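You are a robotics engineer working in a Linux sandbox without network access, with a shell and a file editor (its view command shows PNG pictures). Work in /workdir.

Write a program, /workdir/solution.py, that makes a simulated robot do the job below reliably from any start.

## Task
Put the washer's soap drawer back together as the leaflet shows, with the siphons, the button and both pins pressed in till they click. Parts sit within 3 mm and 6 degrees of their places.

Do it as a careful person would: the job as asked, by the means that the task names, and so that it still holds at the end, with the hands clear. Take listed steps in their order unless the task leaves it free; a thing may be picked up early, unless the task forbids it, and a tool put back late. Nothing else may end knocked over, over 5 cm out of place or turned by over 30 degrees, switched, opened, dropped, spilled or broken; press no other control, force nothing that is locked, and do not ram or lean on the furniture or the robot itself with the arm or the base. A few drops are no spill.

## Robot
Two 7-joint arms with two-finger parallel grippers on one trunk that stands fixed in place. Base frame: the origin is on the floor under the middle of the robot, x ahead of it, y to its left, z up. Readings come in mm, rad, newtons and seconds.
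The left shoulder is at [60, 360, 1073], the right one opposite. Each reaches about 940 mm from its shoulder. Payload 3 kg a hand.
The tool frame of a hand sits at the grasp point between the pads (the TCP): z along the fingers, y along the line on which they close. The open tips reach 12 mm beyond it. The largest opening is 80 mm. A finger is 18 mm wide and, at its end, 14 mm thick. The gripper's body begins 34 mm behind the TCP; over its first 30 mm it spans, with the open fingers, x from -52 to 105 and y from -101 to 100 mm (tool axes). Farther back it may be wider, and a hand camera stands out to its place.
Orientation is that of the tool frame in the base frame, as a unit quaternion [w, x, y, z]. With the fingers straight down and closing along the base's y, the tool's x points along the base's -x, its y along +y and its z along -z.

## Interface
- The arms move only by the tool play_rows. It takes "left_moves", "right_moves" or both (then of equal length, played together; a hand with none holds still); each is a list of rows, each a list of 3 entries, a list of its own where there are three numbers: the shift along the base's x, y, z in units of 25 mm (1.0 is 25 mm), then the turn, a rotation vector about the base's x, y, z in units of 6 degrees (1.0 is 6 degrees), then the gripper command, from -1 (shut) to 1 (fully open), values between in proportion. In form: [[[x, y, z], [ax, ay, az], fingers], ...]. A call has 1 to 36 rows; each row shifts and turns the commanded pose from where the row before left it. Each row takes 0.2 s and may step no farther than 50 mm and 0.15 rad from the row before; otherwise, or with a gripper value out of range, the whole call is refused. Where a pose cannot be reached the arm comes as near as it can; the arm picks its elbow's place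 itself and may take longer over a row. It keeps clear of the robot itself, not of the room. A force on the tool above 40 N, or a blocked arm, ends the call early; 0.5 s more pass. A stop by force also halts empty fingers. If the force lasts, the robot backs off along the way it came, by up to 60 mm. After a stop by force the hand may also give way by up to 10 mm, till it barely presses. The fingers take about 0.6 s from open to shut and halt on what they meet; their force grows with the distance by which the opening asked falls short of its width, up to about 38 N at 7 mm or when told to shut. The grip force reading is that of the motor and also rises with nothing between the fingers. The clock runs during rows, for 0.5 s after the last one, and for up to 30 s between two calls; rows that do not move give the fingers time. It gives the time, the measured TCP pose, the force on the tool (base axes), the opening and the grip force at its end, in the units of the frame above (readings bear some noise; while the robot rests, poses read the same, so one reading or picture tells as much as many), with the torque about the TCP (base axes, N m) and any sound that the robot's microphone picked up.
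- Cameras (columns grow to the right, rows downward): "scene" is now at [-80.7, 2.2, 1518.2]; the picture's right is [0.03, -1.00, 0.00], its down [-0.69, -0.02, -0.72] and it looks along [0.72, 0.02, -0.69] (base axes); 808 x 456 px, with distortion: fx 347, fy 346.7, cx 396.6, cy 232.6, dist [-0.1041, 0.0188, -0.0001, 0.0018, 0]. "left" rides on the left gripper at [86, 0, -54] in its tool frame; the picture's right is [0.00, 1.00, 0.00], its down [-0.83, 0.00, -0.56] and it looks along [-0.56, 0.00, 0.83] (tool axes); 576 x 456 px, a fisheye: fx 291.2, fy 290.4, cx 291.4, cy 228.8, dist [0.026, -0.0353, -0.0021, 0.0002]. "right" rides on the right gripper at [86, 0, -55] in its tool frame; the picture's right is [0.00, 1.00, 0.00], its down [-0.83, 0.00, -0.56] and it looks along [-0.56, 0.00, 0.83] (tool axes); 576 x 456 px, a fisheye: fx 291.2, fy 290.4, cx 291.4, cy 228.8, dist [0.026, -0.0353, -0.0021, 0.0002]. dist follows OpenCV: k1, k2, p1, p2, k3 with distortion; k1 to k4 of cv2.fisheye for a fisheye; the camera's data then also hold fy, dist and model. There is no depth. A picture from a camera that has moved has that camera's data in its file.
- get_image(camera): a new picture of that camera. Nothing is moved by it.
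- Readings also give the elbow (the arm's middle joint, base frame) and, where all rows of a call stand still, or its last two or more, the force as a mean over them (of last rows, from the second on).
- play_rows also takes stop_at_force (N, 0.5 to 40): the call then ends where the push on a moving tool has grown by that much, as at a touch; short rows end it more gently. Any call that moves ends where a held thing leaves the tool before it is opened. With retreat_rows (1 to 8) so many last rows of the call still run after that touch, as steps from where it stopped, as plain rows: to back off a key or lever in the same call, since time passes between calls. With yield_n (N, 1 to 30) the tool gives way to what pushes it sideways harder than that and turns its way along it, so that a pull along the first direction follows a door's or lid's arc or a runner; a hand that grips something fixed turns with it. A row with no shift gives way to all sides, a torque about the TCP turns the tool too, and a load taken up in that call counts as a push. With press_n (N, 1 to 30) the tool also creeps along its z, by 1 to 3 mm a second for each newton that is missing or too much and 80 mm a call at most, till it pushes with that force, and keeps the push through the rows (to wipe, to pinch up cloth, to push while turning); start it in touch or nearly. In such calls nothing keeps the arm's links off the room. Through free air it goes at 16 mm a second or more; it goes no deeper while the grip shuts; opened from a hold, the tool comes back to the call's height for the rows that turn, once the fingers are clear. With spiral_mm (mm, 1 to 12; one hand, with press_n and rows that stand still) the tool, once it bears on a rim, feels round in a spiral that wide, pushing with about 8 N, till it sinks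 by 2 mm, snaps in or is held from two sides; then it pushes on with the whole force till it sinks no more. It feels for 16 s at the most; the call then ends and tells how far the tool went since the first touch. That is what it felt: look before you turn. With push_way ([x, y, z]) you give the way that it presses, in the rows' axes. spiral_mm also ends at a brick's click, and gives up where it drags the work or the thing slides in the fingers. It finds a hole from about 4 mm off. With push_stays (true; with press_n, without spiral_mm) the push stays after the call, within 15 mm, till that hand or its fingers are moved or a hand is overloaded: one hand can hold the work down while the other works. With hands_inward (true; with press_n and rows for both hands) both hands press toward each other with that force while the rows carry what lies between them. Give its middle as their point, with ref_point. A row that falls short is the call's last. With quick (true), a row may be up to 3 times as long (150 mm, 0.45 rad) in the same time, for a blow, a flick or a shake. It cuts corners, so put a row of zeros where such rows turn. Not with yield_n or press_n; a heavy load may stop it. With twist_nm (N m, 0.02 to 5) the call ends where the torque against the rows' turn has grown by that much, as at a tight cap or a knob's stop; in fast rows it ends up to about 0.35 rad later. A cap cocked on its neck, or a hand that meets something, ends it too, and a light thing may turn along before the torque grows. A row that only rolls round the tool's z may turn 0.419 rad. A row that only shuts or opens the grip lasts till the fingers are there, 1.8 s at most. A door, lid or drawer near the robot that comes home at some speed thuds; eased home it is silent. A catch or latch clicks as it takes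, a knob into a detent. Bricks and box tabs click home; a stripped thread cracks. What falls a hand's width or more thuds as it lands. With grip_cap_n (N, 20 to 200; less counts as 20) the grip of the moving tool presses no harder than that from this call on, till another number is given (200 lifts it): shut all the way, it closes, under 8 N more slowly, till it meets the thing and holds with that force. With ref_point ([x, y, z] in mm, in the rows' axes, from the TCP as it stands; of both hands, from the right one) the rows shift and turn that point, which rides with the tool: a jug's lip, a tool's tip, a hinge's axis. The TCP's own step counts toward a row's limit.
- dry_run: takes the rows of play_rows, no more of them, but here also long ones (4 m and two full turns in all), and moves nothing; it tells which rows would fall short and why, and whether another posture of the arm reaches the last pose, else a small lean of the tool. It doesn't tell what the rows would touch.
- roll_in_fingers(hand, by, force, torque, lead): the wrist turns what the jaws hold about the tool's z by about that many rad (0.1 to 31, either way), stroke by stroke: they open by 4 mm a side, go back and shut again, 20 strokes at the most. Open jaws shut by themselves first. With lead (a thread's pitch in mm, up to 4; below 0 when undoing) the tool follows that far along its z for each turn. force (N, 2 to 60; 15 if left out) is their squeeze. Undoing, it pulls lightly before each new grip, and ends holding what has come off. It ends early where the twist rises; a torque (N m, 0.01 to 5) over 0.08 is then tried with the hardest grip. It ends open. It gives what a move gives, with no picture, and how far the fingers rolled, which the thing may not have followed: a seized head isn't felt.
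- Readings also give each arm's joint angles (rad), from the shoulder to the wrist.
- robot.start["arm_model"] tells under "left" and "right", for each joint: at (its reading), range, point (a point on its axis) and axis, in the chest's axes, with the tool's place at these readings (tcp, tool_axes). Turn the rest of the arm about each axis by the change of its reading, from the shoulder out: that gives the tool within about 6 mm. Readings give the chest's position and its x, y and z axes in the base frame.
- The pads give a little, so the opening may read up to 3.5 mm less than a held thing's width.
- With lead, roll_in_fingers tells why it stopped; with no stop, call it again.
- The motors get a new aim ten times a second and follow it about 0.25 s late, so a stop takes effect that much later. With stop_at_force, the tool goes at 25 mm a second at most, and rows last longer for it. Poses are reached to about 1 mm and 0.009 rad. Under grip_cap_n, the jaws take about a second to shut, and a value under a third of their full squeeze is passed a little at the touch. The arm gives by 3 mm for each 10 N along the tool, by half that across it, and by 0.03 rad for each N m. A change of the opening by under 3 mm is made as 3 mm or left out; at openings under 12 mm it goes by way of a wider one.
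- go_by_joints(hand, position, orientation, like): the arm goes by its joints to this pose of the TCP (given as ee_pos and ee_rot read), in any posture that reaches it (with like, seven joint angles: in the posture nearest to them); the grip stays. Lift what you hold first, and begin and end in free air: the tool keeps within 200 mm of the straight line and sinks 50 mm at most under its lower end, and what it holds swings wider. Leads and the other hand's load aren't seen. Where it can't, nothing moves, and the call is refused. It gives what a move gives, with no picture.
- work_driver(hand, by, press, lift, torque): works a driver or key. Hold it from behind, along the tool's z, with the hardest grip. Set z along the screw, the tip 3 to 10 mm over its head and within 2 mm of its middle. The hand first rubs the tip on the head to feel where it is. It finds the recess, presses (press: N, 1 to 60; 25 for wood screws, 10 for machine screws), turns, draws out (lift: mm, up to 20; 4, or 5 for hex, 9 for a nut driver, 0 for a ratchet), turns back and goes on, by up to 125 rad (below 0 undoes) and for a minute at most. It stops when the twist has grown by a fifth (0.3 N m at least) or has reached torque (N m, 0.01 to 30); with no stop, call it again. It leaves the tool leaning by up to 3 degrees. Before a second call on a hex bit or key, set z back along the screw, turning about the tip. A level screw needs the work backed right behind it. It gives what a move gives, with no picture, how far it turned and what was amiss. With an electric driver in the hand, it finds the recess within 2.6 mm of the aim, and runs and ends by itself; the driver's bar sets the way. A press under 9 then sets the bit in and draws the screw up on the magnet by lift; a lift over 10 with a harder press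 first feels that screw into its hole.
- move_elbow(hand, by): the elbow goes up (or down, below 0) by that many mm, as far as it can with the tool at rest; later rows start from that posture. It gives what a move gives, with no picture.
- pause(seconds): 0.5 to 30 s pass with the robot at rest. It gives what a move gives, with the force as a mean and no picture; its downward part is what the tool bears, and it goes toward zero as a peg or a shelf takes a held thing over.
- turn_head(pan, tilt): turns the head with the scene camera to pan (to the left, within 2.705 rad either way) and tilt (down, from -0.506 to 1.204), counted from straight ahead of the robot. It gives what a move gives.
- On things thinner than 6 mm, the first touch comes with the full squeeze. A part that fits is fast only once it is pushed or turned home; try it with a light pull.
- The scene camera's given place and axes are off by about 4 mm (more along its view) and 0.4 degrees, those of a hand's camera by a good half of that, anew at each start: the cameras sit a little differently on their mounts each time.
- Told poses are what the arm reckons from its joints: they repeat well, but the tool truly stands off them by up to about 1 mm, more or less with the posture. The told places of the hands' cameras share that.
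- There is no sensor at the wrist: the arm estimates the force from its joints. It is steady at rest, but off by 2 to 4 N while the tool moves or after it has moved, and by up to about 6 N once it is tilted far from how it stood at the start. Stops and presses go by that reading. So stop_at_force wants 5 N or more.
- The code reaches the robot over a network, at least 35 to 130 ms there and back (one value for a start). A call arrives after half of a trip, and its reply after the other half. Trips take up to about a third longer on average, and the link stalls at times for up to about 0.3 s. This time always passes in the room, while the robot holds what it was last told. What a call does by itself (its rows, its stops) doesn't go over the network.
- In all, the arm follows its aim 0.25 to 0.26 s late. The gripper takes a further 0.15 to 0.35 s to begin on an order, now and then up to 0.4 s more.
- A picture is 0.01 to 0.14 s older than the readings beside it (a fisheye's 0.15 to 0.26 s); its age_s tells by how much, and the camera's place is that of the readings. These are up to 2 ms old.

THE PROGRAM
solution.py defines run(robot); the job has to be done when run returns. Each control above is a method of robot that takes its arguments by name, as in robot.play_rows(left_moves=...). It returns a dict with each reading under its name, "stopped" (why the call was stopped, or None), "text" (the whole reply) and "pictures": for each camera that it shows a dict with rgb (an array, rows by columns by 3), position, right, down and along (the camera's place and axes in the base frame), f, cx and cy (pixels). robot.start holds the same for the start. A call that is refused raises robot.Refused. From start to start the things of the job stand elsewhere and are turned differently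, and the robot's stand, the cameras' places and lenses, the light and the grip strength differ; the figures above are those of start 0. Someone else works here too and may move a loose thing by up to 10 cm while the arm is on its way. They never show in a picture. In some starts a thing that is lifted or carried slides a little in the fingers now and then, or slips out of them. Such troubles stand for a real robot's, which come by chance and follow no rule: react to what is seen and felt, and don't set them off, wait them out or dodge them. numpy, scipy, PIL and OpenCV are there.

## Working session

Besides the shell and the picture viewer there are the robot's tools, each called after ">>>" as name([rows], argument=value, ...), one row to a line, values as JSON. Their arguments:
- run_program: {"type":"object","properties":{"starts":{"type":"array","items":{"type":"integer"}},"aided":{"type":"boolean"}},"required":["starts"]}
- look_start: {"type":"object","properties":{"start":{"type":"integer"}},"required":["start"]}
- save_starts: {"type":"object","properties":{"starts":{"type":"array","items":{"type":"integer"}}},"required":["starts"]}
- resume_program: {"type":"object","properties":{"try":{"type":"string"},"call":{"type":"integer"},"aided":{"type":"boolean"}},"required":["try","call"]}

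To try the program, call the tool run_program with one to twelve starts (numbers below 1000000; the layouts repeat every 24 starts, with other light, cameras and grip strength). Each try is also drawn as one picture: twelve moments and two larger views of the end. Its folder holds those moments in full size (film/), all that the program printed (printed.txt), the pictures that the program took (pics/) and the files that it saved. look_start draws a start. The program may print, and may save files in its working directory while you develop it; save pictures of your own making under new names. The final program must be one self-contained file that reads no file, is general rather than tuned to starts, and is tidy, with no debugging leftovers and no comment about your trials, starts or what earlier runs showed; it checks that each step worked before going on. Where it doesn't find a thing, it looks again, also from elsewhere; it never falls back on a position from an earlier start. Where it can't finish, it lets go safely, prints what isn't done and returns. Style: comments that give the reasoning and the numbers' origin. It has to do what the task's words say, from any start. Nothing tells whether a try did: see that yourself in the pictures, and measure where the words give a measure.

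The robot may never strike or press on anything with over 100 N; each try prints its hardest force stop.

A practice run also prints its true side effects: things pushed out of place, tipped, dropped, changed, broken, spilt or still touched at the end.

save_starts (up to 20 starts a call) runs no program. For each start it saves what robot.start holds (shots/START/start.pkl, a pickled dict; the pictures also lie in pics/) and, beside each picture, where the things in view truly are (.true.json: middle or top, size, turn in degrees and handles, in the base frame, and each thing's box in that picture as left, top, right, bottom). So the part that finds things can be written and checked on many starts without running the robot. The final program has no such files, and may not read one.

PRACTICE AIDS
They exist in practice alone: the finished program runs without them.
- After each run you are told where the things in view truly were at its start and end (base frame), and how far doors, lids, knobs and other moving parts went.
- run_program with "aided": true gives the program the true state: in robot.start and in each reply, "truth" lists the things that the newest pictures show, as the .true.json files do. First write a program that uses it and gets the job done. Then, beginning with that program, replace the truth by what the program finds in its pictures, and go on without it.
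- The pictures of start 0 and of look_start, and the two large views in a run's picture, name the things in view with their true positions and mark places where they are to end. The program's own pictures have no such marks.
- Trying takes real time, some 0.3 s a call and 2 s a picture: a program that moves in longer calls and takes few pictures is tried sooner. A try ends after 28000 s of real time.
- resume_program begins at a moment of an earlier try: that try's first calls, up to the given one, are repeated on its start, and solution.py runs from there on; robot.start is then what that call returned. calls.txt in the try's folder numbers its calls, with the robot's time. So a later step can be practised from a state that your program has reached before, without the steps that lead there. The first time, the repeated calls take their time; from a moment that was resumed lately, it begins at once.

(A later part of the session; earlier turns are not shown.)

```bash
cd /workdir && cat src/g_job.py
```

```text
# ------------------------------------------------------------------- the job

WHOLE_BENCH = (750, 40), 640   # a middle and a radius that take in all that the arms can reach


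class Job(Scene):
    def __init__(self, robot):
        readings = dict(robot.start)
        super().__init__([Arm(robot, readings, name) for name in ('left', 'right')])
        for arm in self.arms:
            arm.calibrate(robot.start['pictures'][arm.name])
        self.bumps = 0         # how often a hand has met something that is not on the map
        self.confirmed = None  # the thing that was seen from all sides since the last pick
        self.doubted = set()   # the things that were once missed beside another

    # -- moving through free air

    def travel(self, arm, goal, rest=1):
        """Up, across and down, as low as is safe for the hand and its load."""
        terrain = Terrain(self.solids(), 10)
        points = hand_skin(round(max(arm.asked, arm.reading('opening'))))
        if arm.load:
            for shape, on in [(SHAPES[arm.load.name], np.eye(4)), *self.riders(arm.load.name)]:
                points = np.vstack([points, apply(arm.load.pose @ on, skin(shape.boxes))])
        for attempt in range(3):
            if attempt == 2 or abs(arm.reading('joint angles')[2]) > 1.7:
                note('unwind', arm.name, attempt, np.array(arm.reading('joint angles')))
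                arm.unwind()
            route = [arm.aim, *self.detour(arm, goal, lambda poses: terrain.gap(poses, points) > 12), goal]
            for level in np.arange(min(arm.aim[2, 3], goal[2, 3]), 1100, 10):
                stops = [up(T, max(0, level - T[2, 3])) for T in route]
                path = np.vstack([arm.way(A, B, step=15, twist=5) for A, B in zip(stops, stops[1:])])
                if terrain.gap(path, points).min() > 12 and terrain.above(wrist_skin(arm.side, path)).min() > 12:
                    break
            reply = arm.move(*stops, goal, rest=rest, step=35)
            note('travel', arm.name, round(level), reply, apart(arm.pose, goal), twisted(arm.pose, goal), arm)
            arm.sync()
            if reply['stopped']:
                self.other(arm).check_grip(reply)   # a slip in one hand stops the other too
                arm.move(drawn_back(arm.aim, 50), step=10)
                self.bumps += 1
                raise (Trouble if self.bumps < 3 else Stuck)(f'the {arm.name} hand met something on its way')
            if apart(arm.pose, goal) < 5 and twisted(arm.pose, goal) < 3:
                return
        raise Trouble(f'the {arm.name} hand did not get to its place')

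    def park(self, arm):
        place = facing(400, 520 * arm.side, 1060, 0)
        if apart(arm.pose, place) > 10:
            self.travel(arm, place, 0)

    # -- looking

    def survey(self, aside=0):
        """Eight pictures from 320 mm over the bench, half of them looking back at the robot."""
        views = []
        for arm in self.arms:
            self.park(arm)
        for arm in self.arms:
            arm.asked, own = 0. if arm.load else 80., []
            for x, y, way in ((590, 420, 0), (590, 130, 0), (720, 130, 180), (720, 400, 180)):
                arm.move(facing(x - aside, (y + aside) * arm.side, 1060, way, 20), rest=1)
                own.append(arm.look())
            arm.balance(own)
            views += own
            self.park(arm)
        return views

    def find_all(self):
        """Big things first, as they hide the others. What does not show is looked for from elsewhere."""
        views, elsewhere = self.survey(), [90, -70]
        for name, shape in SHAPES.items():
            while True:
                score, pose = (self.search_block(views, name) if shape.kind == 'plate' else
                               search(views, shape, self.solids(), *WHOLE_BENCH))
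                note('found', name, score, pose)
                if score > (.1 if shape.kind == 'plate' else .3):
                    break
                if not elsewhere:
                    raise Stuck(f'the {name} was not found')
                views += self.survey(elsewhere.pop(0))
            self.put(name, pose)
        self.area = bounds(np.vstack([self.footprint(n) for n in self.at]))

    def search_block(self, views, name):
        """A plate stands in one of the block's slots, 6 mm over the bench."""
        shape, found = SHAPES[name], []
        for x in SLOTS:
            T = self.at['draining block'] @ shift(x, 0, 6)
            if not any(apart(T, other) < 15 and SHAPES[n].kind == 'plate' for n, other in self.at.items()):
                best = best_views(views, apply(T, shape.middle), [])
                result = fit(best, shape, T, self.solids(), (1.5, 5, .7, .3, 1, .5), T, reach=4)
                found.append(rated(best, shape, result, self.solids()))
        return max(found, key=lambda f: f.score)

    def hiders(self, arm, *but):
        load = arm.load
        return self.walls(*but) + ([(SHAPES[load.name].boxes, arm.pose @ load.pose)] if load else [])

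    def riders(self, name):
        return [(SHAPES[n], pose) for n, pose in self.seated.items() if name == 'body']

    def lose(self, name, place):
        """The body stays on the map, since the fitted parts hang on its pose."""
        self.missing[name] = place
        if name != 'body':
            self.at.pop(name, None)
            self.seated.pop(name, None)
            self.loose.discard(name)

    def locate(self, arm, view, name):
        """The thing's pose as this arm sees it from close by. Only the body is wide enough to
        show its distance; the others are taken to be at the height that is known. Most of the
        outline is found on a thing that is there, a fifth or so where it is gone. Fitted parts
        hide the body's clearest edges and add faint ones, so that in the end half may be all."""
        shape, T, riders, astray = SHAPES[name], self.at[name], self.riders(name), self.astray(name)
        others = self.hiders(arm, name, *(self.seated if riders else ()))
        if astray:
            result = fit([view], shape, T, others, (3, 3, .1, 0, 0, 3), reach=3, plain=True)
        elif shape.kind == 'plate':
            result = fit([view], shape, T, others, (3, 5, .7, .5, 1.5, 2), T, reach=5)
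        else:
            result = fit([view], shape, T, others, (30, 30, .1, 0, 0, 30), reach=6, riders=riders)
        if name == 'body':
            result = fit([view], shape, result.pose, others, (30, 30, 1, 0, 0, 30), reach=1.5, riders=riders)
        note('locate', name, view, result, T, others)
        if result.rough < (.25 if self.confirmed == name else .4 if astray else .6 - .02 * len(riders)):
            self.lose(name, apply(T, shape.middle))
            raise Trouble(f'the {name} was not where it had been')
        self.put(name, result.pose)
        return result.pose

    def check_neighbours(self, arm, view, name):
        """Someone may have moved a thing into the hand's way, and then it is gone from its place.
        Each is doubted only once, so that a poor view of it cannot hold up the job."""
        for other in sorted(self.at.keys() & GRIPS.keys() - self.doubted - {name}):
            shape, T, riders = SHAPES[other], self.at[other], self.riders(other)
            if apart(T, self.at[name]) < shape.radius + 130:
                others = self.hiders(arm, other, *(self.seated if riders else ()))
                result = fit([view], shape, T, others, (3, 3, .1, 0, 0, 3), reach=4, riders=riders)
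                if result.count > 40 and result.rough < .25:
                    self.doubted.add(other)
                    self.lose(other, apply(T, shape.middle))
                    raise Trouble(f'the {other} was not where it had been')

    def look_round(self, arm, place):
        """Four pictures from all sides, 250 mm over the bench, as nearly over the place as the arm can."""
        self.park(self.other(arm))
        arm.asked, terrain = 0. if arm.load else 80., Terrain(self.solids(), 15)
        for x, y in np.linspace(place[:2], (500, 200 * arm.side), 20):
            tools = np.array([facing(x, y, 930, way) for way in range(0, 360, 30)])
            tools = tools[can_hold(arm, tools, 80, terrain, 10)]
            if len(tools) >= 8:
                break
        views = []
        for tool in tools[np.argsort(posture(arm.side, tools).q7)[np.linspace(0, len(tools) - 1, 4).astype(int)]]:
            self.travel(arm, tool)
            views.append(arm.look())
        return views

    def look_for(self, name, place):
        """Look round a place for a thing that was moved or fell; True if it is there. A part may
        also have dropped into its seat, or back into the draining block."""
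        shape = SHAPES[name]
        views = self.look_round(self.holder or self.arms[int(place[1] < 0)], place)
        sunk = lambda T: np.linalg.norm(T[:2, 3] - place[:2]) < 70 and sunk_at(views, shape, T, self.walls())
        if name == 'body':
            found = search(views, shape, self.solids(name, *self.seated), place, 130, self.riders(name))
        elif sunk(self.at['body'] @ SEATS[name].poses[0]):
            note('sunk', name)
            del self.missing[name]
            self.seated[name] = SEATS[name].poses[0]
            self.loose |= {name} if SEATS[name].clicks else set()
            return True
        else:
            slots = [sunk(self.at['draining block'] @ shift(x, 0, 6)) for x in SLOTS if shape.kind == 'plate']
            tones = {shape.colour, 'white' if shape.colour == 'grey' else ''}
            alike = [(SHAPES[n].boxes, self.pose(n)) for n in [*self.at, *self.seated] if SHAPES[n].colour in tones]
            found = (next((Found(f.rough, f.pose) for f in slots if f), None)
                     or seek(views, shape, self.walls(), alike, place, 160))
        note('again', name, found, views, self, place)
        if found.score > .35:
            self.put(name, found.pose)
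            self.confirmed = name
        return found.score > .35

    def find_again(self, name):
        """If a thing is not near its last place it may have rolled anywhere: look wherever its colour shows."""
        if self.look_for(name, self.missing[name]):
            return
        for place in colour_peaks(self.survey(), SHAPES[name], self.solids(name), *WHOLE_BENCH):
            if (np.abs(place - np.clip(place, *self.area.T))[:2] < 80).all() and self.look_for(name, place):
                return
        raise Stuck(f'the {name} was not found again')

    def check_load(self, arm, *views):
        """The part's pose in the tool frame. The pads fix it along the line they close on, and
        their grooves centre what is round or thin, unless it has slid."""
        load = arm.load
        shape, T = SHAPES[load.name], arm.pose @ load.pose
        free = {'peg': (0, 0, 3, 0, 0, 0), 'cup': (.1, 0, 3, .1, .1, 5),
                'plate': (.5, 0, 3, .3, 2, .3)}.get(shape.kind, (3, .1, 3, .2, 3, .2))
        if load.grip.use != 'seat':
            free = (4, .5, 3, 1.5, 6, 2) if load.grip.use == 'pinch' else (4, .2, 2, .5, 4, 1)
        best = fit(views, shape, T, free=free, frame=arm.pose, reach=4, plain=True)
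        note('load', load.name, views[-1], best, T, arm.pose)
        if best.share < .7:
            rigid = shape.kind == 'peg' and load.grip.use == 'seat'
            slid = max((fit(views, shape, up(arm.pose @ turn(Y, pitch) @ load.pose, -sag), reach=5, frame=arm.pose,
                            free=free if rigid else np.maximum(free, (3, 0, 5, 0, 6, 0)), plain=True)
                        for sag in (-3, 3, 8) for pitch in ((0,) if rigid else (0, -9, 9))), key=lambda f: f.share)
            if slid.share > max(.65, best.share + .15) and slid.count > 30:
                best = slid
                note('load', load.name, views[-1], best, T, arm.pose)
                arm.load = load._replace(pose=inverse(arm.pose) @ best.pose)
        elif best.share > .9 and best.count > 30 and apart(best.pose, T) > 2.5:   # a later view may be poorer
            arm.load = load._replace(pose=inverse(arm.pose) @ best.pose)
        return inverse(arm.pose) @ best.pose if best.share > .45 and best.count > 30 else load.pose

    # -- handling

    def grasp(self, arm, name, grip):
        opening = arm.fingers(0, 5)
        note('grasp', name, opening, grip.width)
        if not max(1.5, grip.width - 4) < opening < grip.width + 2:
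            arm.fingers(grip.opening, 4)
            raise Trouble(f'the fingers closed to {opening:.1f} mm on the {name}, not {grip.width:.0f}')
        arm.load = Load(name, grip, inverse(grip.pose))

    def let_go(self, arm, room=3.5):
        """Open just enough, for there is little room beside a fitted part, and less inside a cup."""
        (name, grip, _), arm.load = arm.load, None
        inside = SHAPES[name].kind == 'cup' and grip.use == 'seat'
        arm.fingers(grip.width + 2 * (2.5 if inside else room), 4)

    def pick(self, arm, name, grip):
        """Look from close above with the fingers out of the way, then feel down to the grip. A
        pinch goes 1 mm farther, till the tips touch, for it may have only 3 mm to bear on."""
        self.park(self.other(arm))
        back = drawn_back if self.astray(name) else up
        tool = self.at[name] @ grip.entry
        hovers = [back(tool, mm) for mm in range(50, 101, 10)]
        arm.asked = 80.
        try:
            self.travel(arm, hovers[np.argmax(Terrain(self.solids()).gap(hovers, hand_skin(80)) > 0)])
        except Trouble:
            self.misses.append(tool)
            raise
        view = arm.look()
        tool, self.confirmed = self.locate(arm, view, name) @ grip.entry, None
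        self.check_neighbours(arm, view, name)
        arm.fingers(grip.opening, 2)
        arm.move(back(tool, 35), step=8, rest=1)
        arm.sync()
        try:
            if (not (arm.feel(back(tool, 4), 4) and arm.feel(back(tool, -(grip.use == 'pinch')), 1.5))
                    and apart(arm.pose, tool) > 2.5):
                note('touch', arm.readings, arm.pose, tool)
                raise Trouble(f'the fingers met something on the way down to the {name}')
            self.grasp(arm, name, grip)
        except Trouble:
            self.misses.append(tool)
            arm.move(back(arm.aim, 40), step=10)
            self.lose(name, apply(self.at[name], SHAPES[name].middle))
            raise
        if name != 'body':
            del self.at[name]
        arm.move(up(arm.aim, 20), step=7)

    def carry(self, move):
        name, arm, grip, goal = move
        self.pick(arm, name, grip)
        tool = goal @ grip.pose
        self.travel(arm, up(tool, 15))
        arm.feel(up(tool, .5))   # not pressed down, or a finger would drag it as it opens
        self.put(name, goal)
        self.let_go(arm, (grip.opening - grip.width) / 2)
        arm.move(up(arm.aim, 50), step=15, rest=1)
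        self.locate(arm, arm.look(), name)

    def lay_down(self, arm):
        """Put whatever the hand holds on a free part of the bench, to be taken afresh from there."""
        name, grip, held = arm.load
        shape, terrain = SHAPES[name], Terrain(self.solids())
        self.park(self.other(arm))
        tilts = [shape.grounded(facing(560, 100 * arm.side, 0, 0, lean) @ held, BENCH) for lean in LEANS]
        for now in sorted(tilts, key=lambda T: round(apply(T, shape.middle)[2])):   # as flat as it can be brought
            tools = self.roomy_spots(name, now)[:2000] @ inverse(held)
            tools = tools[can_hold(arm, up(tools, 6), min(80, grip.width + 20), terrain, 60)]
            if len(tools):
                break
        else:
            raise Stuck(f'there is no room to put the {name} down')
        self.travel(arm, up(tools[0], 25))
        arm.feel(up(tools[0], -3))
        self.let_go(arm, 10)
        self.lose(name, apply(tools[0] @ held, shape.middle))
        arm.move(up(arm.aim, 60), step=15)

    def hand_over(self, giver, meeting):
        taker, name, grip = self.other(giver), giver.load.name, meeting.grip
        self.park(taker)
        self.travel(giver, meeting.tool)
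        view, pinched = giver.look(), giver.load.grip.use == 'pinch'   # a pinch leaves too much open for one view
        tool = giver.pose @ (giver.load.pose if pinched else self.check_load(giver, view)) @ meeting.roll @ grip.pose
        taker.asked = grip.opening
        self.travel(taker, drawn_back(tool, 100))
        try:
            taker.move(drawn_back(tool, 50), step=20, rest=1)
            taker.sync()
            if pinched:
                tool = giver.pose @ self.check_load(giver, view, taker.look()) @ meeting.roll @ grip.pose
                taker.move(drawn_back(tool, 35), step=8)
            if not taker.feel(tool, 4):
                raise Trouble(f'the fingers met something on the way to the {name}')
            note('meet', offset(inverse(tool) @ taker.pose))
            self.grasp(taker, name, grip)
        except Trouble:
            taker.move(drawn_back(taker.aim, 100), step=15)
            raise
        self.let_go(giver, 10)
        giver.move(drawn_back(giver.aim, 20), step=10, rest=1)
        if SHAPES[name].kind == 'peg':
            self.check_tilt(taker, giver.look())
        giver.move(drawn_back(giver.aim, 60), step=20)
        self.park(giver)

    def check_tilt(self, arm, view):
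        """A short head can sit askew between the pads, which only a view from the side shows."""
        load = arm.load
        pivot = arm.pose @ shift(z=6.5)
        result = fit([view], SHAPES[load.name], arm.pose @ load.pose, [(hand_boxes(load.grip.width), arm.pose)],
                     (2, .5, 1, 0, 6, 0), pivot, reach=3, plain=True)
        pitch = offset(inverse(pivot) @ result.pose @ inverse(load.pose) @ shift(z=6.5))[4]
        note('tilt', load.name, view, result, arm.pose @ load.pose, arm.pose)
        if result.share > .5 and abs(pitch) > 2:
            arm.load = load._replace(pose=about(6.5 * Z, turn(Y, pitch)) @ load.pose)

    def line_up(self, arm, place, height):
        """Hover with the part this high over its place. Returns the tool's pose with the part seated.
        Measured by touch, the middle of its play lies a little aside from where the picture puts it."""
        aside = shift(x=-1.3 if SHAPES[arm.load.name].kind == 'cup' else .4)
        for _ in range(4):
            view = arm.look()
            goal = self.locate(arm, view, 'body') @ place @ inverse(self.check_load(arm, view)) @ aside
            miss = offset(inverse(arm.pose) @ up(goal, height))
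            note('miss', miss)
            if np.abs(miss).max() < 2:
                break
            if not arm.feel(up(goal, height), 4, 8):
                raise Trouble(f'the {arm.load.name} met something above its place')
            arm.sync(.5)
        return goal

    def feel_end_face(self, arm, goal, entry):
        """The front's slot takes the tongue only within 1 mm of the body's end face, which stands
        5 mm higher. So it comes down 2 mm short and goes 2.8 mm too far: the loose body gives way
        at 4 N. Returns the goal from there, 0.8 mm back, in the middle of the play."""
        inward = lambda mm: shift(*-mm * self.at['body'][:3, 0])
        arm.feel(inward(-2) @ up(goal, entry + 6), 3, 8)
        arm.sync(.5)
        if not (arm.feel(inward(-2) @ up(goal, entry + 2.5), 3, 8)
                and arm.feel(inward(2.8) @ up(goal, entry + 2.5), 1.2, 12)):
            return goal
        self.at['body'] = inward(2) @ self.at['body']
        return inward(2) @ goal

    def lower(self, arm, goal, entry, wiggle):
        """Feel down toward the seat; returns the mm that are left. Through its first 5 mm it may circle
        with this radius, sinking 2 mm a turn, so that an edge caught on a rim comes free. A plate
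        does so for 10 mm, since its grooves begin 5 mm below the rim."""
        if arm.load.name == 'front' and not wiggle:
            goal = self.feel_end_face(arm, goal, entry)
        else:
            arm.feel(up(goal, entry + 6), 3, 8)
            arm.sync(.5)
            arm.feel(up(goal, entry + 3), 3, 8)
        note('down', arm, goal)
        depth = 10 if SHAPES[arm.load.name].kind == 'plate' else 5
        heights = np.arange(entry + 3, entry - depth - .1, -.25 if wiggle else -1.3)
        path = [shift(*wiggle * np.array([np.cos(h * np.pi), np.sin(h * np.pi)]), h) @ goal for h in heights]
        if not arm.play(path, stop_at_force=12 if wiggle else 7)['stopped'] and arm.feel(up(goal, 4), 4, 10):
            arm.feel(up(goal, -2), 1.2, 8)
        note('down', arm, goal)
        return arm.pose[2, 3] - goal[2, 3]

    def press(self, arm, floor, stroke=2):
        """Push harder, by 3 N for each mm of a stroke, till the catch snaps, the arm stops at its
        40 N or the tool has sunk to the height floor; then ease off."""
        while not arm.snapped and arm.pose[2, 3] > floor and arm.aim[2, 3] > floor - 22:
            stopped = arm.move(up(arm.aim, -stroke), step=stroke / 2, rest=1)['stopped']
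            note('press', arm, shift(z=floor - arm.pose[2, 3]) @ arm.pose)
            if stopped:
                break
        arm.move(up(arm.aim, max(0, arm.pose[2, 3] - arm.aim[2, 3] - 1)), step=4)

    def push_home(self, name):
        """Press a part that stands loose in its place with the shut finger tips. If it neither
        clicks nor stands proud, it had clicked before."""
        top, terrain = SHAPES[name].points[:, 2].max(), Terrain(self.walls(name), 2)
        choices = [(arm, self.seated[name] @ facing(0, 0, top + 12, way))
                   for way in (0, 180, 90, 270) for arm in self.arms]
        choices = [(arm, T) for arm, T in choices if can_hold(arm, up(self.at['body'] @ T, 4)[None], 0, terrain)[0]]
        if not choices:
            raise Stuck(f'the {name} has not clicked and is out of reach')
        arm, tips = choices[0]
        self.park(self.other(arm))
        arm.asked = 80.
        self.travel(arm, up(self.at['body'] @ tips, 60))
        goal = self.locate(arm, arm.look(), 'body') @ tips
        arm.fingers(0, 5)
        arm.move(up(goal, 25), step=10, rest=1)
        arm.sync()
        arm.snapped = False
        arm.feel(up(goal, -1))
        self.press(arm, goal[2, 3] - 4, 5)
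        proud = arm.pose[2, 3] - goal[2, 3]
        note('pushed', name, proud, arm.snapped)
        arm.move(up(arm.aim, 50), step=15)
        if not arm.snapped and not -4 < proud < 1.5:
            self.lose(name, goal[:3, 3])
            raise Trouble(f'the {name} does not click')
        self.loose.remove(name)

    def seat(self, arm, choices):
        name, grip, _ = arm.load
        seat = SEATS[name]
        place = min(choices, key=lambda p: abs(posture(arm.side, self.at['body'] @ p @ grip.pose).q7[0] + .8))
        low = max(seat.entry, RIM - place[2, 3]) + 10
        self.park(self.other(arm))
        self.travel(arm, up(self.at['body'] @ place, max(low + 12, 82 - place[2, 3])) @ inverse(arm.load.pose))
        arm.snapped = False
        # The mm that may be left: a catch is pressed home next, and a plate drops on down its grooves.
        enough = seat.entry - 6.5 if seat.clicks else 7 if SHAPES[name].kind == 'plate' else 2.3
        for wiggle in (0, 1.2, 2, 1.2):
            goal = self.line_up(arm, place, low)
            if SHAPES[name].kind == 'cup' and angle(goal[:3, 2], -Z) > 15:
                # It has swung on the rim. Past 30 degrees the fingers would jam in it as they open.
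                note('TROUBLE', 'swung', angle(goal[:3, 2], -Z))
                return self.lay_down(arm)
            if self.lower(arm, goal, seat.entry, wiggle) < enough:
                break
            arm.move(up(arm.aim, goal[2, 3] + low - arm.aim[2, 3]), step=6, rest=1)
            arm.sync()
        else:
            raise Trouble(f'the {name} does not go into its place')
        if seat.clicks:
            # Once in, the part grips and would lift the body if it were drawn back. If it has slid
            # up the pads, the tips, 12 mm below the TCP, must stop short of what its head bears on.
            self.press(arm, (self.at['body'] @ place)[2, 3] + SHAPES[name].boxes[1, 2, 0] + 12.7)
        arm.move(up(arm.aim, max(0, arm.pose[2, 3] - arm.aim[2, 3] + .5)))   # tips that bear down would jolt it
        self.let_go(arm)
        self.seated[name] = place
        arm.move(up(arm.aim, 50), step=15, rest=1)
        note('snapped', arm.snapped) if seat.clicks else 0
        if seat.clicks and not arm.snapped:
            self.loose.add(name)
        if not arm.snapped and not sunk_at([arm.look()], SHAPES[name], self.pose(name), self.walls(name)):
            self.lose(name, apply(self.pose(name), SHAPES[name].middle))
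            raise Trouble(f'the {name} is not to be seen in its place')
        note('seated', name, arm, self)

    def go_on(self, arm, name):
        """The next step with a thing in the hand."""
        load = arm.load
        if load.name == name and load.grip.use == 'seat':
            choices = self.seat_choices(name, arm, load.grip, self.seat_terrain(name))
            if len(choices):
                return self.seat(arm, choices)
        elif load.name == name and (meeting := self.meeting(arm, load, self.setters(name))):
            return self.hand_over(arm, meeting)
        self.lay_down(arm)

    def step(self, name, afresh):
        """One step toward fitting the part, from whatever state the hands are in; True once it is
        fitted. All that the body needs is a good place."""
        if self.missing:
            self.find_again(next(iter(self.missing)))
        elif self.holder and afresh:
            self.lay_down(self.holder)
        elif self.holder:
            self.go_on(self.holder, name)
        elif name in self.loose:
            self.push_home(name)
        elif name in self.seated:
            return True
        elif name != 'body' and (way := self.way(name)):
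            note('way', name, way)
            self.pick(way.arm, name, way.grip)
        else:
            moves = self.body_moves() if name == 'body' else self.freeing_moves(name)
            for move in moves:
                self.carry(move)
            if self.astray(name):   # it may have leant on what was moved
                self.lose(name, apply(self.at[name], SHAPES[name].middle))
            return not moves

    def install(self, name):
        """A grip that has failed twice is given up for a new one. Before a part itself is given up,
        it is looked at once more, for it may not lie as it was thought to."""
        failures, rechecked = 0, False
        for _ in range(24):
            try:
                if self.step(name, failures >= 2):
                    return
            except Lost as lost:
                note('TROUBLE', lost)
                print(f'Setback: {lost}.')
                self.lose(lost.name, lost.place)
            except Trouble as trouble:
                note('TROUBLE', trouble)
                print(f'Setback: {trouble}.')
                failures += not self.missing
            except Stuck:
                if rechecked or self.holder or self.missing or name not in self.at:
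                    raise
                note('TROUBLE', 'stuck')
                rechecked = True
                self.lose(name, apply(self.at[name], SHAPES[name].middle))
            failures *= self.holder is not None
        raise Stuck(f'the {name} could not be fitted')

    def clear_hands(self):
        """Lay down what is held, at worst right where it is, and bring both hands to the sides."""
        with contextlib.suppress(Trouble, Stuck):
            if self.holder:
                self.lay_down(self.holder)
        for arm in self.arms:
            with contextlib.suppress(Trouble, Stuck):
                if arm.load:
                    arm.feel(up(arm.aim, BENCH - arm.aim[2, 3]), 4)
                    self.let_go(arm, 10)
                self.park(arm)



    def inspect(self):
        """A last look from all sides. Returns the fitted parts that do not show in their places,
        but for the cups, which the cover hides."""
        place = self.at['body'][:3, 3]
        views = self.look_round(self.arms[int(place[1] < 0)], place)
        note('inspect', self, views)
        return [n for n in self.seated
                if SHAPES[n].kind != 'cup' and not sunk_at(views, SHAPES[n], self.pose(n), self.walls(n))]
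```

>>> run_program(starts=[172,173,174,175,176,177,178,179,180,181,182,183])

```text
start 172: the program ran to its end; ended at 769 s after 405 calls; force stops 0; side effects: none; picture: runs/051_start172/film.png
truly, at the start (base frame, mm): soap drawer body middle [793.0, 140.0, 772.0], turned 93.0 degrees; strainer middle [694.0, 366.0, 778.0], turned -87.0 degrees; gel gate middle [697.0, 316.0, 779.0], turned -87.0 degrees; prewash divider middle [691.0, 416.0, 778.0], turned -87.0 degrees; softener cup middle [628.0, 511.0, 762.0], turned -159.0 degrees; bleach cup middle [549.0, 430.0, 762.0], turned -177.0 degrees; cup cover middle [628.0, -25.0, 749.0], turned -97.0 degrees; drawer front middle [837.0, -131.0, 775.0], turned -105.0 degrees; softener siphon middle [709.0, -188.0, 751.0], turned 155.0 degrees; bleach siphon middle [523.0, -334.0, 751.0], turned 129.0 degrees; release button middle [582.0, -269.0, 751.0], turned -46.0 degrees; locking pin middle [715.0, -31.0, 748.0], turned 4.0 degrees; locking pin middle [900.0, -215.0, 748.0], turned -20.0 degrees; draining block middle [694.0, 366.0, 751.0], turned -87.0 degrees; pin holder middle [730.0, -300.0, 752.0], turned -90.0 degrees
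truly, at the end (base frame, mm): soap drawer body middle [699.0, 175.0, 772.0], turned -175.0 degrees; strainer middle [792.0, 211.0, 776.0], turned -175.0 degrees; gel gate middle [726.0, 204.0, 777.0], turned -175.0 degrees; prewash divider middle [665.0, 199.0, 777.0], turned -175.0 degrees; softener cup middle [738.0, 140.0, 766.0], turned 5.0 degrees; bleach cup middle [669.0, 134.0, 766.0], turned 5.0 degrees; cup cover middle [704.0, 136.0, 804.0], turned 5.0 degrees; drawer front middle [582.0, 165.0, 775.0], turned -175.0 degrees; softener siphon middle [738.0, 140.0, 781.0], turned -178.0 degrees; bleach siphon middle [669.0, 134.0, 781.0], turned -173.0 degrees; release button middle [805.0, 145.0, 794.0], turned -84.0 degrees; locking pin middle [595.0, 208.0, 796.0], turned -75.0 degrees; locking pin middle [602.0, 125.0, 796.0], turned -93.0 degrees
All parts were fitted.

start 173: the program ran to its end; ended at 751 s after 424 calls; force stops 0; side effects: none; picture: runs/051_start173/film.png
truly, at the start (base frame, mm): soap drawer body middle [774.0, -3.0, 772.0], turned 4.0 degrees; strainer middle [761.0, 206.0, 778.0], turned -51.0 degrees; gel gate middle [793.0, 167.0, 779.0], turned -51.0 degrees; prewash divider middle [730.0, 245.0, 778.0], turned -51.0 degrees; softener cup middle [579.0, 253.0, 762.0], turned -82.0 degrees; bleach cup middle [688.0, 419.0, 762.0], turned 8.0 degrees; cup cover middle [557.0, 83.0, 749.0], turned 89.0 degrees; drawer front middle [564.0, -254.0, 775.0], turned -57.0 degrees; softener siphon middle [603.0, -467.0, 751.0], turned 44.0 degrees; bleach siphon middle [618.0, -353.0, 751.0], turned -2.0 degrees; release button middle [836.0, -193.0, 751.0], turned 134.0 degrees; locking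 pin middle [552.0, -119.0, 748.0], turned -108.0 degrees; locking pin middle [678.0, -149.0, 748.0], turned -153.0 degrees; draining block middle [761.0, 206.0, 751.0], turned -51.0 degrees; pin holder middle [730.0, -350.0, 752.0], turned -90.0 degrees; leaflet middle [1056.0, 107.0, 873.0], turned -90.0 degrees
truly, at the end (base frame, mm): soap drawer body middle [661.0, 70.0, 772.0], turned 124.0 degrees; strainer middle [738.0, 6.0, 776.0], turned -56.0 degrees; gel gate middle [700.0, 62.0, 777.0], turned -56.0 degrees; prewash divider middle [667.0, 111.0, 777.0], turned -56.0 degrees; softener cup middle [650.0, 18.0, 766.0], turned -55.0 degrees; bleach cup middle [610.0, 74.0, 766.0], turned 124.0 degrees; cup cover middle [630.0, 46.0, 804.0], turned 124.0 degrees; drawer front middle [596.0, 166.0, 775.0], turned 125.0 degrees; softener siphon middle [650.0, 18.0, 781.0], turned 107.0 degrees; bleach siphon middle [610.0, 74.0, 781.0], turned 125.0 degrees; release button middle [687.0, -37.0, 794.0], turned -134.0 degrees; locking pin middle [639.0, 177.0, 796.0], turned -137.0 degrees; locking pin middle [570.0, 130.0, 796.0], turned -156.0 degrees
Setback: the cover was not where it had been.
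All parts were fitted.

start 174: the program ran to its end; ended at 825 s after 451 calls; force stops 0; side effects: none; picture: runs/051_start174/film.png
truly, at the start (base frame, mm): soap drawer body middle [600.0, 19.0, 772.0], turned 24.0 degrees; strainer middle [679.0, 295.0, 778.0], turned -101.0 degrees; gel gate middle [669.0, 246.0, 779.0], turned -101.0 degrees; prewash divider middle [689.0, 344.0, 778.0], turned -101.0 degrees; softener cup middle [530.0, 364.0, 762.0], turned 156.0 degrees; bleach cup middle [455.0, 227.0, 762.0], turned 46.0 degrees; cup cover middle [378.0, -10.0, 749.0], turned -67.0 degrees; drawer front middle [655.0, -206.0, 775.0], turned 88.0 degrees; softener siphon middle [474.0, -156.0, 751.0], turned 59.0 degrees; bleach siphon middle [418.0, -319.0, 751.0], turned -72.0 degrees; release button middle [686.0, -124.0, 751.0], turned -169.0 degrees; locking pin middle [770.0, -246.0, 748.0], turned -109.0 degrees; locking pin middle [763.0, -453.0, 748.0], turned 41.0 degrees; draining block middle [679.0, 295.0, 751.0], turned -101.0 degrees; pin holder middle [580.0, -400.0, 752.0], turned -90.0 degrees; leaflet middle [853.0, 16.0, 873.0], turned -90.0 degrees
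truly, at the end (base frame, mm): soap drawer body middle [577.0, 53.0, 772.0], turned -171.0 degrees; strainer middle [667.0, 95.0, 776.0], turned -171.0 degrees; gel gate middle [601.0, 85.0, 777.0], turned -171.0 degrees; prewash divider middle [542.0, 75.0, 777.0], turned -171.0 degrees; softener cup middle [618.0, 20.0, 766.0], turned -171.0 degrees; bleach cup middle [552.0, 9.0, 766.0], turned 9.0 degrees; cup cover middle [584.0, 15.0, 804.0], turned 9.0 degrees; drawer front middle [462.0, 34.0, 775.0], turned -171.0 degrees; softener siphon middle [618.0, 20.0, 781.0], turned 124.0 degrees; bleach siphon middle [552.0, 9.0, 781.0], turned -172.0 degrees; release button middle [685.0, 31.0, 794.0], turned 83.0 degrees; locking pin middle [484.0, -4.0, 796.0], turned 88.0 degrees; locking pin middle [470.0, 79.0, 797.0], turned -69.0 degrees; pin holder middle [580.0, -400.0, 752.0], turned -90.0 degrees
Setback: the softener siphon slipped out of the fingers.
All parts were fitted.

start 175: the program ran to its end; ended at 850 s after 441 calls; force stops 0; side effects: none; picture: runs/051_start175/film.png
truly, at the start (base frame, mm): soap drawer body middle [805.0, -85.0, 772.0], turned 82.0 degrees; strainer middle [782.0, 188.0, 778.0], turned -111.0 degrees; gel gate middle [764.0, 141.0, 779.0], turned -111.0 degrees; prewash divider middle [800.0, 234.0, 778.0], turned -111.0 degrees; softener cup middle [632.0, -55.0, 762.0], turned -131.0 degrees; bleach cup middle [594.0, 231.0, 762.0], turned 31.0 degrees; cup cover middle [536.0, 39.0, 749.0], turned -98.0 degrees; drawer front middle [923.0, -356.0, 775.0], turned 135.0 degrees; softener siphon middle [573.0, -323.0, 751.0], turned -39.0 degrees; bleach siphon middle [645.0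, -470.0, 751.0], turned 96.0 degrees; release button middle [629.0, -403.0, 751.0], turned -130.0 degrees; locking pin middle [540.0, -99.0, 748.0], turned 155.0 degrees; locking pin middle [749.0, -470.0, 748.0], turned -173.0 degrees; pin holder middle [730.0, -400.0, 752.0], turned -90.0 degrees; draining block middle [782.0, 188.0, 751.0], turned -111.0 degrees
truly, at the end (base frame, mm): soap drawer body middle [655.0, -35.0, 772.0], turned -99.0 degrees; strainer middle [643.0, 63.0, 776.0], turned 81.0 degrees; gel gate middle [633.0, -3.0, 777.0], turned 81.0 degrees; prewash divider middle [623.0, -62.0, 777.0], turned 81.0 degrees; softener cup middle [699.0, -7.0, 766.0], turned 81.0 degrees; bleach cup middle [688.0, -74.0, 766.0], turned -99.0 degrees; cup cover middle [694.0, -40.0, 804.0], turned 81.0 degrees; drawer front middle [637.0, -151.0, 775.0], turned -98.0 degrees; softener siphon middle [699.0, -7.0, 781.0], turned -180.0 degrees; bleach siphon middle [688.0, -74.0, 781.0], turned -96.0 degrees; release button middle [710.0, 60.0, 794.0], turned 160.0 degrees; locking pin middle [681.0, -142.0, 796.0], turned 166.0 degrees; locking pin middle [598.0, -129.0, 796.0], turned 161.0 degrees
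Setback: the softener siphon was not where it had been.
All parts were fitted.

start 176: the program ran to its end; ended at 716 s after 405 calls; force stops 0; side effects: none; picture: runs/051_start176/film.png
truly, at the start (base frame, mm): soap drawer body middle [594.0, 128.0, 772.0], turned -174.0 degrees; strainer middle [724.0, 355.0, 778.0], turned -87.0 degrees; gel gate middle [726.0, 305.0, 779.0], turned -87.0 degrees; prewash divider middle [722.0, 405.0, 778.0], turned -87.0 degrees; softener cup middle [584.0, 319.0, 762.0], turned -64.0 degrees; bleach cup middle [491.0, 420.0, 762.0], turned -94.0 degrees; cup cover middle [812.0, 78.0, 749.0], turned -110.0 degrees; drawer front middle [852.0, -335.0, 775.0], turned 169.0 degrees; softener siphon middle [522.0, -12.0, 751.0], turned -85.0 degrees; bleach siphon middle [697.0, -71.0, 751.0], turned 162.0 degrees; release button middle [498.0, -304.0, 751.0], turned -100.0 degrees; locking pin middle [639.0, -408.0, 748.0], turned -88.0 degrees; locking pin middle [618.0, -161.0, 748.0], turned 109.0 degrees; pin holder middle [680.0, -350.0, 752.0], turned -90.0 degrees; draining block middle [724.0, 355.0, 751.0], turned -87.0 degrees; leaflet middle [997.0, 46.0, 873.0], turned -91.0 degrees
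truly, at the end (base frame, mm): soap drawer body middle [597.0, 125.0, 772.0], turned -173.0 degrees; strainer middle [689.0, 164.0, 776.0], turned -174.0 degrees; gel gate middle [623.0, 155.0, 777.0], turned -173.0 degrees; prewash divider middle [563.0, 148.0, 777.0], turned -174.0 degrees; softener cup middle [637.0, 91.0, 766.0], turned 7.0 degrees; bleach cup middle [569.0, 82.0, 766.0], turned 7.0 degrees; cup cover middle [603.0, 86.0, 804.0], turned 7.0 degrees; drawer front middle [480.0, 111.0, 775.0], turned -173.0 degrees; softener siphon middle [637.0, 91.0, 781.0], turned -171.0 degrees; bleach siphon middle [569.0, 82.0, 781.0], turned -174.0 degrees; release button middle [703.0, 98.0, 794.0], turned 97.0 degrees; locking pin middle [492.0, 155.0, 796.0], turned 81.0 degrees; locking pin middle [501.0, 71.0, 797.0], turned 106.0 degrees
All parts were fitted.

start 177: the program ran to its end; ended at 790 s after 414 calls; force stops 0; side effects: none; picture: runs/051_start177/film.png
truly, at the start (base frame, mm): soap drawer body middle [703.0, -70.0, 772.0], turned 11.0 degrees; strainer middle [726.0, 332.0, 778.0], turned -80.0 degrees; gel gate middle [734.0, 283.0, 779.0], turned -80.0 degrees; prewash divider middle [717.0, 381.0, 778.0], turned -80.0 degrees; softener cup middle [613.0, 470.0, 762.0], turned 70.0 degrees; bleach cup middle [534.0, 369.0, 762.0], turned 91.0 degrees; cup cover middle [559.0, 93.0, 749.0], turned -161.0 degrees; drawer front middle [547.0, -460.0, 775.0], turned 50.0 degrees; softener siphon middle [445.0, -131.0, 751.0], turned -86.0 degrees; bleach siphon middle [656.0, -203.0, 751.0], turned -30.0 degrees; release button middle [846.0, -281.0, 751.0], turned -89.0 degrees; locking pin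 middle [760.0, -210.0, 748.0], turned -168.0 degrees; locking pin middle [559.0, -192.0, 748.0], turned 82.0 degrees; pin holder middle [680.0, -350.0, 752.0], turned -90.0 degrees; draining block middle [726.0, 332.0, 751.0], turned -80.0 degrees
truly, at the end (base frame, mm): soap drawer body middle [633.0, -14.0, 772.0], turned -155.0 degrees; strainer middle [709.0, 52.0, 776.0], turned 25.0 degrees; gel gate middle [648.0, 22.0, 777.0], turned -155.0 degrees; prewash divider middle [593.0, -2.0, 777.0], turned 25.0 degrees; softener cup middle [682.0, -34.0, 766.0], turned 25.0 degrees; bleach cup middle [620.0, -63.0, 766.0], turned -155.0 degrees; cup cover middle [651.0, -49.0, 804.0], turned -155.0 degrees; drawer front middle [527.0, -63.0, 775.0], turned -155.0 degrees; softener siphon middle [682.0, -34.0, 781.0], turned -154.0 degrees; bleach siphon middle [620.0, -63.0, 781.0], turned -156.0 degrees; release button middle [743.0, -6.0, 794.0], turned 115.0 degrees; locking pin middle [524.0, -19.0, 796.0], turned 102.0 degrees; locking pin middle [559.0, -95.0, 796.0], turned 105.0 degrees
All parts were fitted.

start 178: the program ran to its end; ended at 735 s after 407 calls; force stops 0; side effects: none; picture: runs/051_start178/film.png
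truly, at the start (base frame, mm): soap drawer body middle [790.0, 26.0, 772.0], turned -84.0 degrees; strainer middle [819.0, 292.0, 778.0], turned -72.0 degrees; gel gate middle [835.0, 244.0, 779.0], turned -72.0 degrees; prewash divider middle [804.0, 339.0, 778.0], turned -72.0 degrees; softener cup middle [537.0, 197.0, 762.0], turned 6.0 degrees; bleach cup middle [496.0, 46.0, 762.0], turned -123.0 degrees; cup cover middle [595.0, -106.0, 749.0], turned 36.0 degrees; drawer front middle [834.0, -218.0, 775.0], turned -179.0 degrees; softener siphon middle [737.0, -319.0, 751.0], turned -175.0 degrees; bleach siphon middle [687.0, -233.0, 751.0], turned 117.0 degrees; release button middle [818.0, -354.0, 751.0], turned 171.0 degrees; locking pin middle [621.0, -254.0, 748.0], turned 169.0 degrees; locking pin middle [597.0, -341.0, 748.0], turned 78.0 degrees; pin holder middle [730.0, -400.0, 752.0], turned -90.0 degrees; draining block middle [819.0, 292.0, 751.0], turned -72.0 degrees
truly, at the end (base frame, mm): soap drawer body middle [681.0, 144.0, 772.0], turned -84.0 degrees; strainer middle [644.0, 237.0, 776.0], turned -84.0 degrees; gel gate middle [650.0, 170.0, 777.0], turned -85.0 degrees; prewash divider middle [656.0, 111.0, 777.0], turned -85.0 degrees; softener cup middle [716.0, 183.0, 766.0], turned 95.0 degrees; bleach cup middle [723.0, 116.0, 766.0], turned 95.0 degrees; cup cover middle [719.0, 150.0, 804.0], turned 96.0 degrees; drawer front middle [692.0, 28.0, 775.0], turned -84.0 degrees; softener siphon middle [716.0, 183.0, 781.0], turned -83.0 degrees; bleach siphon middle [723.0, 116.0, 781.0], turned -83.0 degrees; release button middle [710.0, 250.0, 794.0], turned 177.0 degrees; locking pin middle [732.0, 47.0, 796.0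], turned 175.0 degrees; locking pin middle [649.0, 39.0, 796.0], turned 176.0 degrees
All parts were fitted.

start 179: the program ran to its end; ended at 798 s after 431 calls; force stops 0; side effects: none; picture: runs/051_start179/film.png
truly, at the start (base frame, mm): soap drawer body middle [588.0, 143.0, 772.0], turned 79.0 degrees; strainer middle [660.0, 384.0, 778.0], turned -69.0 degrees; gel gate middle [678.0, 337.0, 779.0], turned -69.0 degrees; prewash divider middle [642.0, 430.0, 778.0], turned -69.0 degrees; softener cup middle [782.0, 213.0, 762.0], turned 98.0 degrees; bleach cup middle [642.0, 559.0, 762.0], turned -89.0 degrees; cup cover middle [483.0, 485.0, 749.0], turned 68.0 degrees; drawer front middle [618.0, -334.0, 775.0], turned 98.0 degrees; softener siphon middle [789.0, -87.0, 751.0], turned -106.0 degrees; bleach siphon middle [442.0, 167.0, 751.0], turned 131.0 degrees; release button middle [515.0, -116.0, 751.0], turned 12.0 degrees; locking pin middle [745.0, -30.0, 748.0], turned -102.0 degrees; locking pin middle [541.0, -237.0, 748.0], turned 149.0 degrees; pin holder middle [680.0, -250.0, 752.0], turned -90.0 degrees; draining block middle [660.0, 384.0, 751.0], turned -69.0 degrees; leaflet middle [947.0, 243.0, 873.0], turned -89.0 degrees
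truly, at the end (base frame, mm): soap drawer body middle [601.0, 116.0, 772.0], turned -116.0 degrees; strainer middle [619.0, 214.0, 776.0], turned -116.0 degrees; gel gate middle [588.0, 154.0, 777.0], turned -116.0 degrees; prewash divider middle [562.0, 100.0, 777.0], turned -116.0 degrees; softener cup middle [651.0, 131.0, 766.0], turned 64.0 degrees; bleach cup middle [622.0, 70.0, 766.0], turned -117.0 degrees; cup cover middle [636.0, 100.0, 804.0], turned 64.0 degrees; drawer front middle [548.0, 11.0, 775.0], turned -116.0 degrees; softener siphon middle [651.0, 131.0, 781.0], turned -126.0 degrees; bleach siphon middle [622.0, 70.0, 781.0], turned -117.0 degrees; release button middle [681.0, 191.0, 794.0], turned 155.0 degrees; locking pin middle [518.0, 44.0, 796.0], turned 11.0 degrees; locking pin middle [593.0, 7.0, 796.0], turned 140.0 degrees; draining block middle [660.0, 383.0, 751.0], turned -69.0 degrees
Setback: the second pin slipped out of the fingers.
All parts were fitted.

start 180: the program ran to its end; ended at 815 s after 432 calls; force stops 0; side effects: none; picture: runs/051_start180/film.png
truly, at the start (base frame, mm): soap drawer body middle [797.0, 30.0, 772.0], turned 138.0 degrees; strainer middle [735.0, 294.0, 778.0], turned -113.0 degrees; gel gate middle [716.0, 248.0, 779.0], turned -113.0 degrees; prewash divider middle [755.0, 341.0, 778.0], turned -113.0 degrees; softener cup middle [562.0, 383.0, 762.0], turned 172.0 degrees; bleach cup middle [592.0, 150.0, 762.0], turned 109.0 degrees; cup cover middle [571.0, -9.0, 749.0], turned 60.0 degrees; drawer front middle [836.0, -205.0, 775.0], turned -170.0 degrees; softener siphon middle [677.0, -162.0, 751.0], turned 109.0 degrees; bleach siphon middle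 [741.0, -186.0, 751.0], turned -83.0 degrees; release button middle [676.0, -244.0, 751.0], turned -141.0 degrees; locking pin middle [572.0, -376.0, 748.0], turned -80.0 degrees; locking pin middle [543.0, -310.0, 748.0], turned -149.0 degrees; draining block middle [735.0, 294.0, 751.0], turned -113.0 degrees; pin holder middle [780.0, -350.0, 752.0], turned -90.0 degrees
truly, at the end (base frame, mm): soap drawer body middle [686.0, 128.0, 772.0], turned 153.0 degrees; strainer middle [784.0, 109.0, 776.0], turned 153.0 degrees; gel gate middle [725.0, 140.0, 777.0], turned 153.0 degrees; prewash divider middle [671.0, 167.0, 776.0], turned 153.0 degrees; softener cup middle [701.0, 77.0, 766.0], turned 153.0 degrees; bleach cup middle [640.0, 108.0, 766.0], turned 153.0 degrees; cup cover middle [670.0, 92.0, 804.0], turned 153.0 degrees; drawer front middle [583.0, 182.0, 775.0], turned 153.0 degrees; softener siphon middle [701.0, 77.0, 781.0], turned 152.0 degrees; bleach siphon middle [640.0, 108.0, 781.0], turned 145.0 degrees; release button middle [760.0, 47.0, 794.0], turned -103.0 degrees; locking pin middle [577.0, 137.0, 796.0], turned -124.0 degrees; locking pin middle [615.0, 211.0, 796.0], turned -128.0 degrees
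All parts were fitted.

start 181: the program ran to its end; ended at 911 s after 482 calls; force stops 0; side effects: none; picture: runs/051_start181/film.png
truly, at the start (base frame, mm): soap drawer body middle [793.0, 130.0, 772.0], turned 59.0 degrees; strainer middle [793.0, 375.0, 778.0], turned -90.0 degrees; gel gate middle [793.0, 325.0, 779.0], turned -90.0 degrees; prewash divider middle [793.0, 425.0, 778.0], turned -90.0 degrees; softener cup middle [891.0, 386.0, 762.0], turned 100.0 degrees; bleach cup middle [685.0, 469.0, 762.0], turned 142.0 degrees; cup cover middle [591.0, 190.0, 749.0], turned -79.0 degrees; drawer front middle [733.0, -71.0, 775.0], turned -94.0 degrees; softener siphon middle [619.0, -113.0, 751.0], turned 109.0 degrees; bleach siphon middle [729.0, -139.0, 751.0], turned -1.0 degrees; release button middle [880.0, -76.0, 751.0], turned -106.0 degrees; locking pin middle [598.0, 19.0, 748.0], turned -157.0 degrees; locking pin middle [550.0, -245.0, 748.0], turned -163.0 degrees; pin holder middle [780.0, -250.0, 752.0], turned -90.0 degrees; draining block middle [793.0, 375.0, 751.0], turned -90.0 degrees
truly, at the end (base frame, mm): soap drawer body middle [742.0, 131.0, 772.0], turned -107.0 degrees; strainer middle [743.0, 231.0, 776.0], turned 73.0 degrees; gel gate middle [724.0, 166.0, 777.0], turned 73.0 degrees; prewash divider middle [707.0, 109.0, 777.0], turned 73.0 degrees; softener cup middle [789.0, 155.0, 766.0], turned -107.0 degrees; bleach cup middle [769.0, 88.0, 766.0], turned -107.0 degrees; cup cover middle [779.0, 122.0, 804.0], turned 73.0 degrees; drawer front middle [708.0, 19.0, 775.0], turned -107.0 degrees; softener siphon middle [789.0, 155.0, 781.0], turned -117.0 degrees; bleach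 siphon middle [769.0, 88.0, 781.0], turned -116.0 degrees; release button middle [809.0, 218.0, 794.0], turned 163.0 degrees; locking pin middle [672.0, 46.0, 796.0], turned 157.0 degrees; locking pin middle [753.0, 22.0, 796.0], turned 172.0 degrees
Setback: the bleach cup was not where it had been.
All parts were fitted.

start 182: the program ran to its end; ended at 763 s after 409 calls; force stops 0; side effects: none; picture: runs/051_start182/film.png
truly, at the start (base frame, mm): soap drawer body middle [524.0, 65.0, 772.0], turned 26.0 degrees; strainer middle [708.0, 343.0, 778.0], turned -105.0 degrees; gel gate middle [695.0, 295.0, 779.0], turned -105.0 degrees; prewash divider middle [721.0, 391.0, 778.0], turned -105.0 degrees; softener cup middle [718.0, -11.0, 762.0], turned 122.0 degrees; bleach cup middle [482.0, 377.0, 762.0], turned -117.0 degrees; cup cover middle [693.0, -217.0, 749.0], turned -11.0 degrees; drawer front middle [410.0, -149.0, 775.0], turned 1.0 degrees; softener siphon middle [695.0, -434.0, 751.0], turned 179.0 degrees; bleach siphon middle [556.0, -423.0, 751.0], turned -169.0 degrees; release button middle [856.0, -284.0, 751.0], turned -26.0 degrees; locking pin middle [769.0, -343.0, 748.0], turned -110.0 degrees; locking pin middle [549.0, -98.0, 748.0], turned -40.0 degrees; draining block middle [708.0, 343.0, 751.0], turned -105.0 degrees; pin holder middle [630.0, -350.0, 752.0], turned -90.0 degrees; leaflet middle [915.0, -23.0, 873.0], turned -91.0 degrees
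truly, at the end (base frame, mm): soap drawer body middle [526.0, 65.0, 772.0], turned 25.0 degrees; strainer middle [451.0, 0.0, 776.0], turned 25.0 degrees; gel gate middle [512.0, 28.0, 777.0], turned 25.0 degrees; prewash divider middle [566.0, 55.0, 777.0], turned 25.0 degrees; softener cup middle [476.0, 85.0, 766.0], turned -155.0 degrees; bleach cup middle [539.0, 114.0, 766.0], turned -154.0 degrees; cup cover middle [507.0, 100.0, 804.0], turned 25.0 degrees; drawer front middle [632.0, 115.0, 775.0], turned 25.0 degrees; softener siphon middle [476.0, 85.0, 781.0], turned -157.0 degrees; bleach siphon middle [539.0, 114.0, 781.0], turned -155.0 degrees; release button middle [417.0, 56.0, 794.0], turned 119.0 degrees; locking pin middle [636.0, 71.0, 796.0], turned 126.0 degrees; locking pin middle [599.0, 147.0, 796.0], turned 126.0 degrees; pin holder middle [630.0, -350.0, 752.0], turned -90.0 degrees
All parts were fitted.

start 183: the program ran to its end; ended at 713 s after 398 calls; force stops 0; side effects: none; picture: runs/051_start183/film.png
truly, at the start (base frame, mm): soap drawer body middle [728.0, 112.0, 772.0], turned 106.0 degrees; strainer middle [766.0, 354.0, 778.0], turned -59.0 degrees; gel gate middle [792.0, 311.0, 779.0], turned -59.0 degrees; prewash divider middle [740.0, 397.0, 778.0], turned -59.0 degrees; softener cup middle [483.0, 297.0, 762.0], turned -119.0 degrees; bleach cup middle [507.0, 482.0, 762.0], turned 77.0 degrees; cup cover middle [513.0, 138.0, 749.0], turned -93.0 degrees; drawer front middle [726.0, -137.0, 775.0], turned 176.0 degrees; softener siphon middle [590.0, -88.0, 751.0], turned 112.0 degrees; bleach siphon middle [520.0, 3.0, 751.0], turned 141.0 degrees; release button middle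 [648.0, -307.0, 751.0], turned -32.0 degrees; locking pin middle [484.0, -172.0, 748.0], turned -114.0 degrees; locking pin middle [661.0, -70.0, 748.0], turned -106.0 degrees; pin holder middle [680.0, -250.0, 752.0], turned -90.0 degrees
truly, at the end (base frame, mm): soap drawer body middle [664.0, 183.0, 772.0], turned -73.0 degrees; strainer middle [610.0, 267.0, 776.0], turned -74.0 degrees; gel gate middle [629.0, 203.0, 777.0], turned -74.0 degrees; prewash divider middle [646.0, 145.0, 777.0], turned -73.0 degrees; softener cup middle [690.0, 229.0, 766.0], turned -73.0 degrees; bleach cup middle [711.0, 164.0, 766.0], turned 107.0 degrees; cup cover middle [700.0, 196.0, 804.0], turned 107.0 degrees; drawer front middle [697.0, 71.0, 775.0], turned -74.0 degrees; softener siphon middle [690.0, 229.0, 781.0], turned -76.0 degrees; bleach siphon middle [711.0, 164.0, 781.0], turned -75.0 degrees; release button middle [672.0, 293.0, 794.0], turned -150.0 degrees; locking pin middle [733.0, 98.0, 796.0], turned -151.0 degrees; locking pin middle [652.0, 75.0, 796.0], turned -150.0 degrees
All parts were fitted.
```

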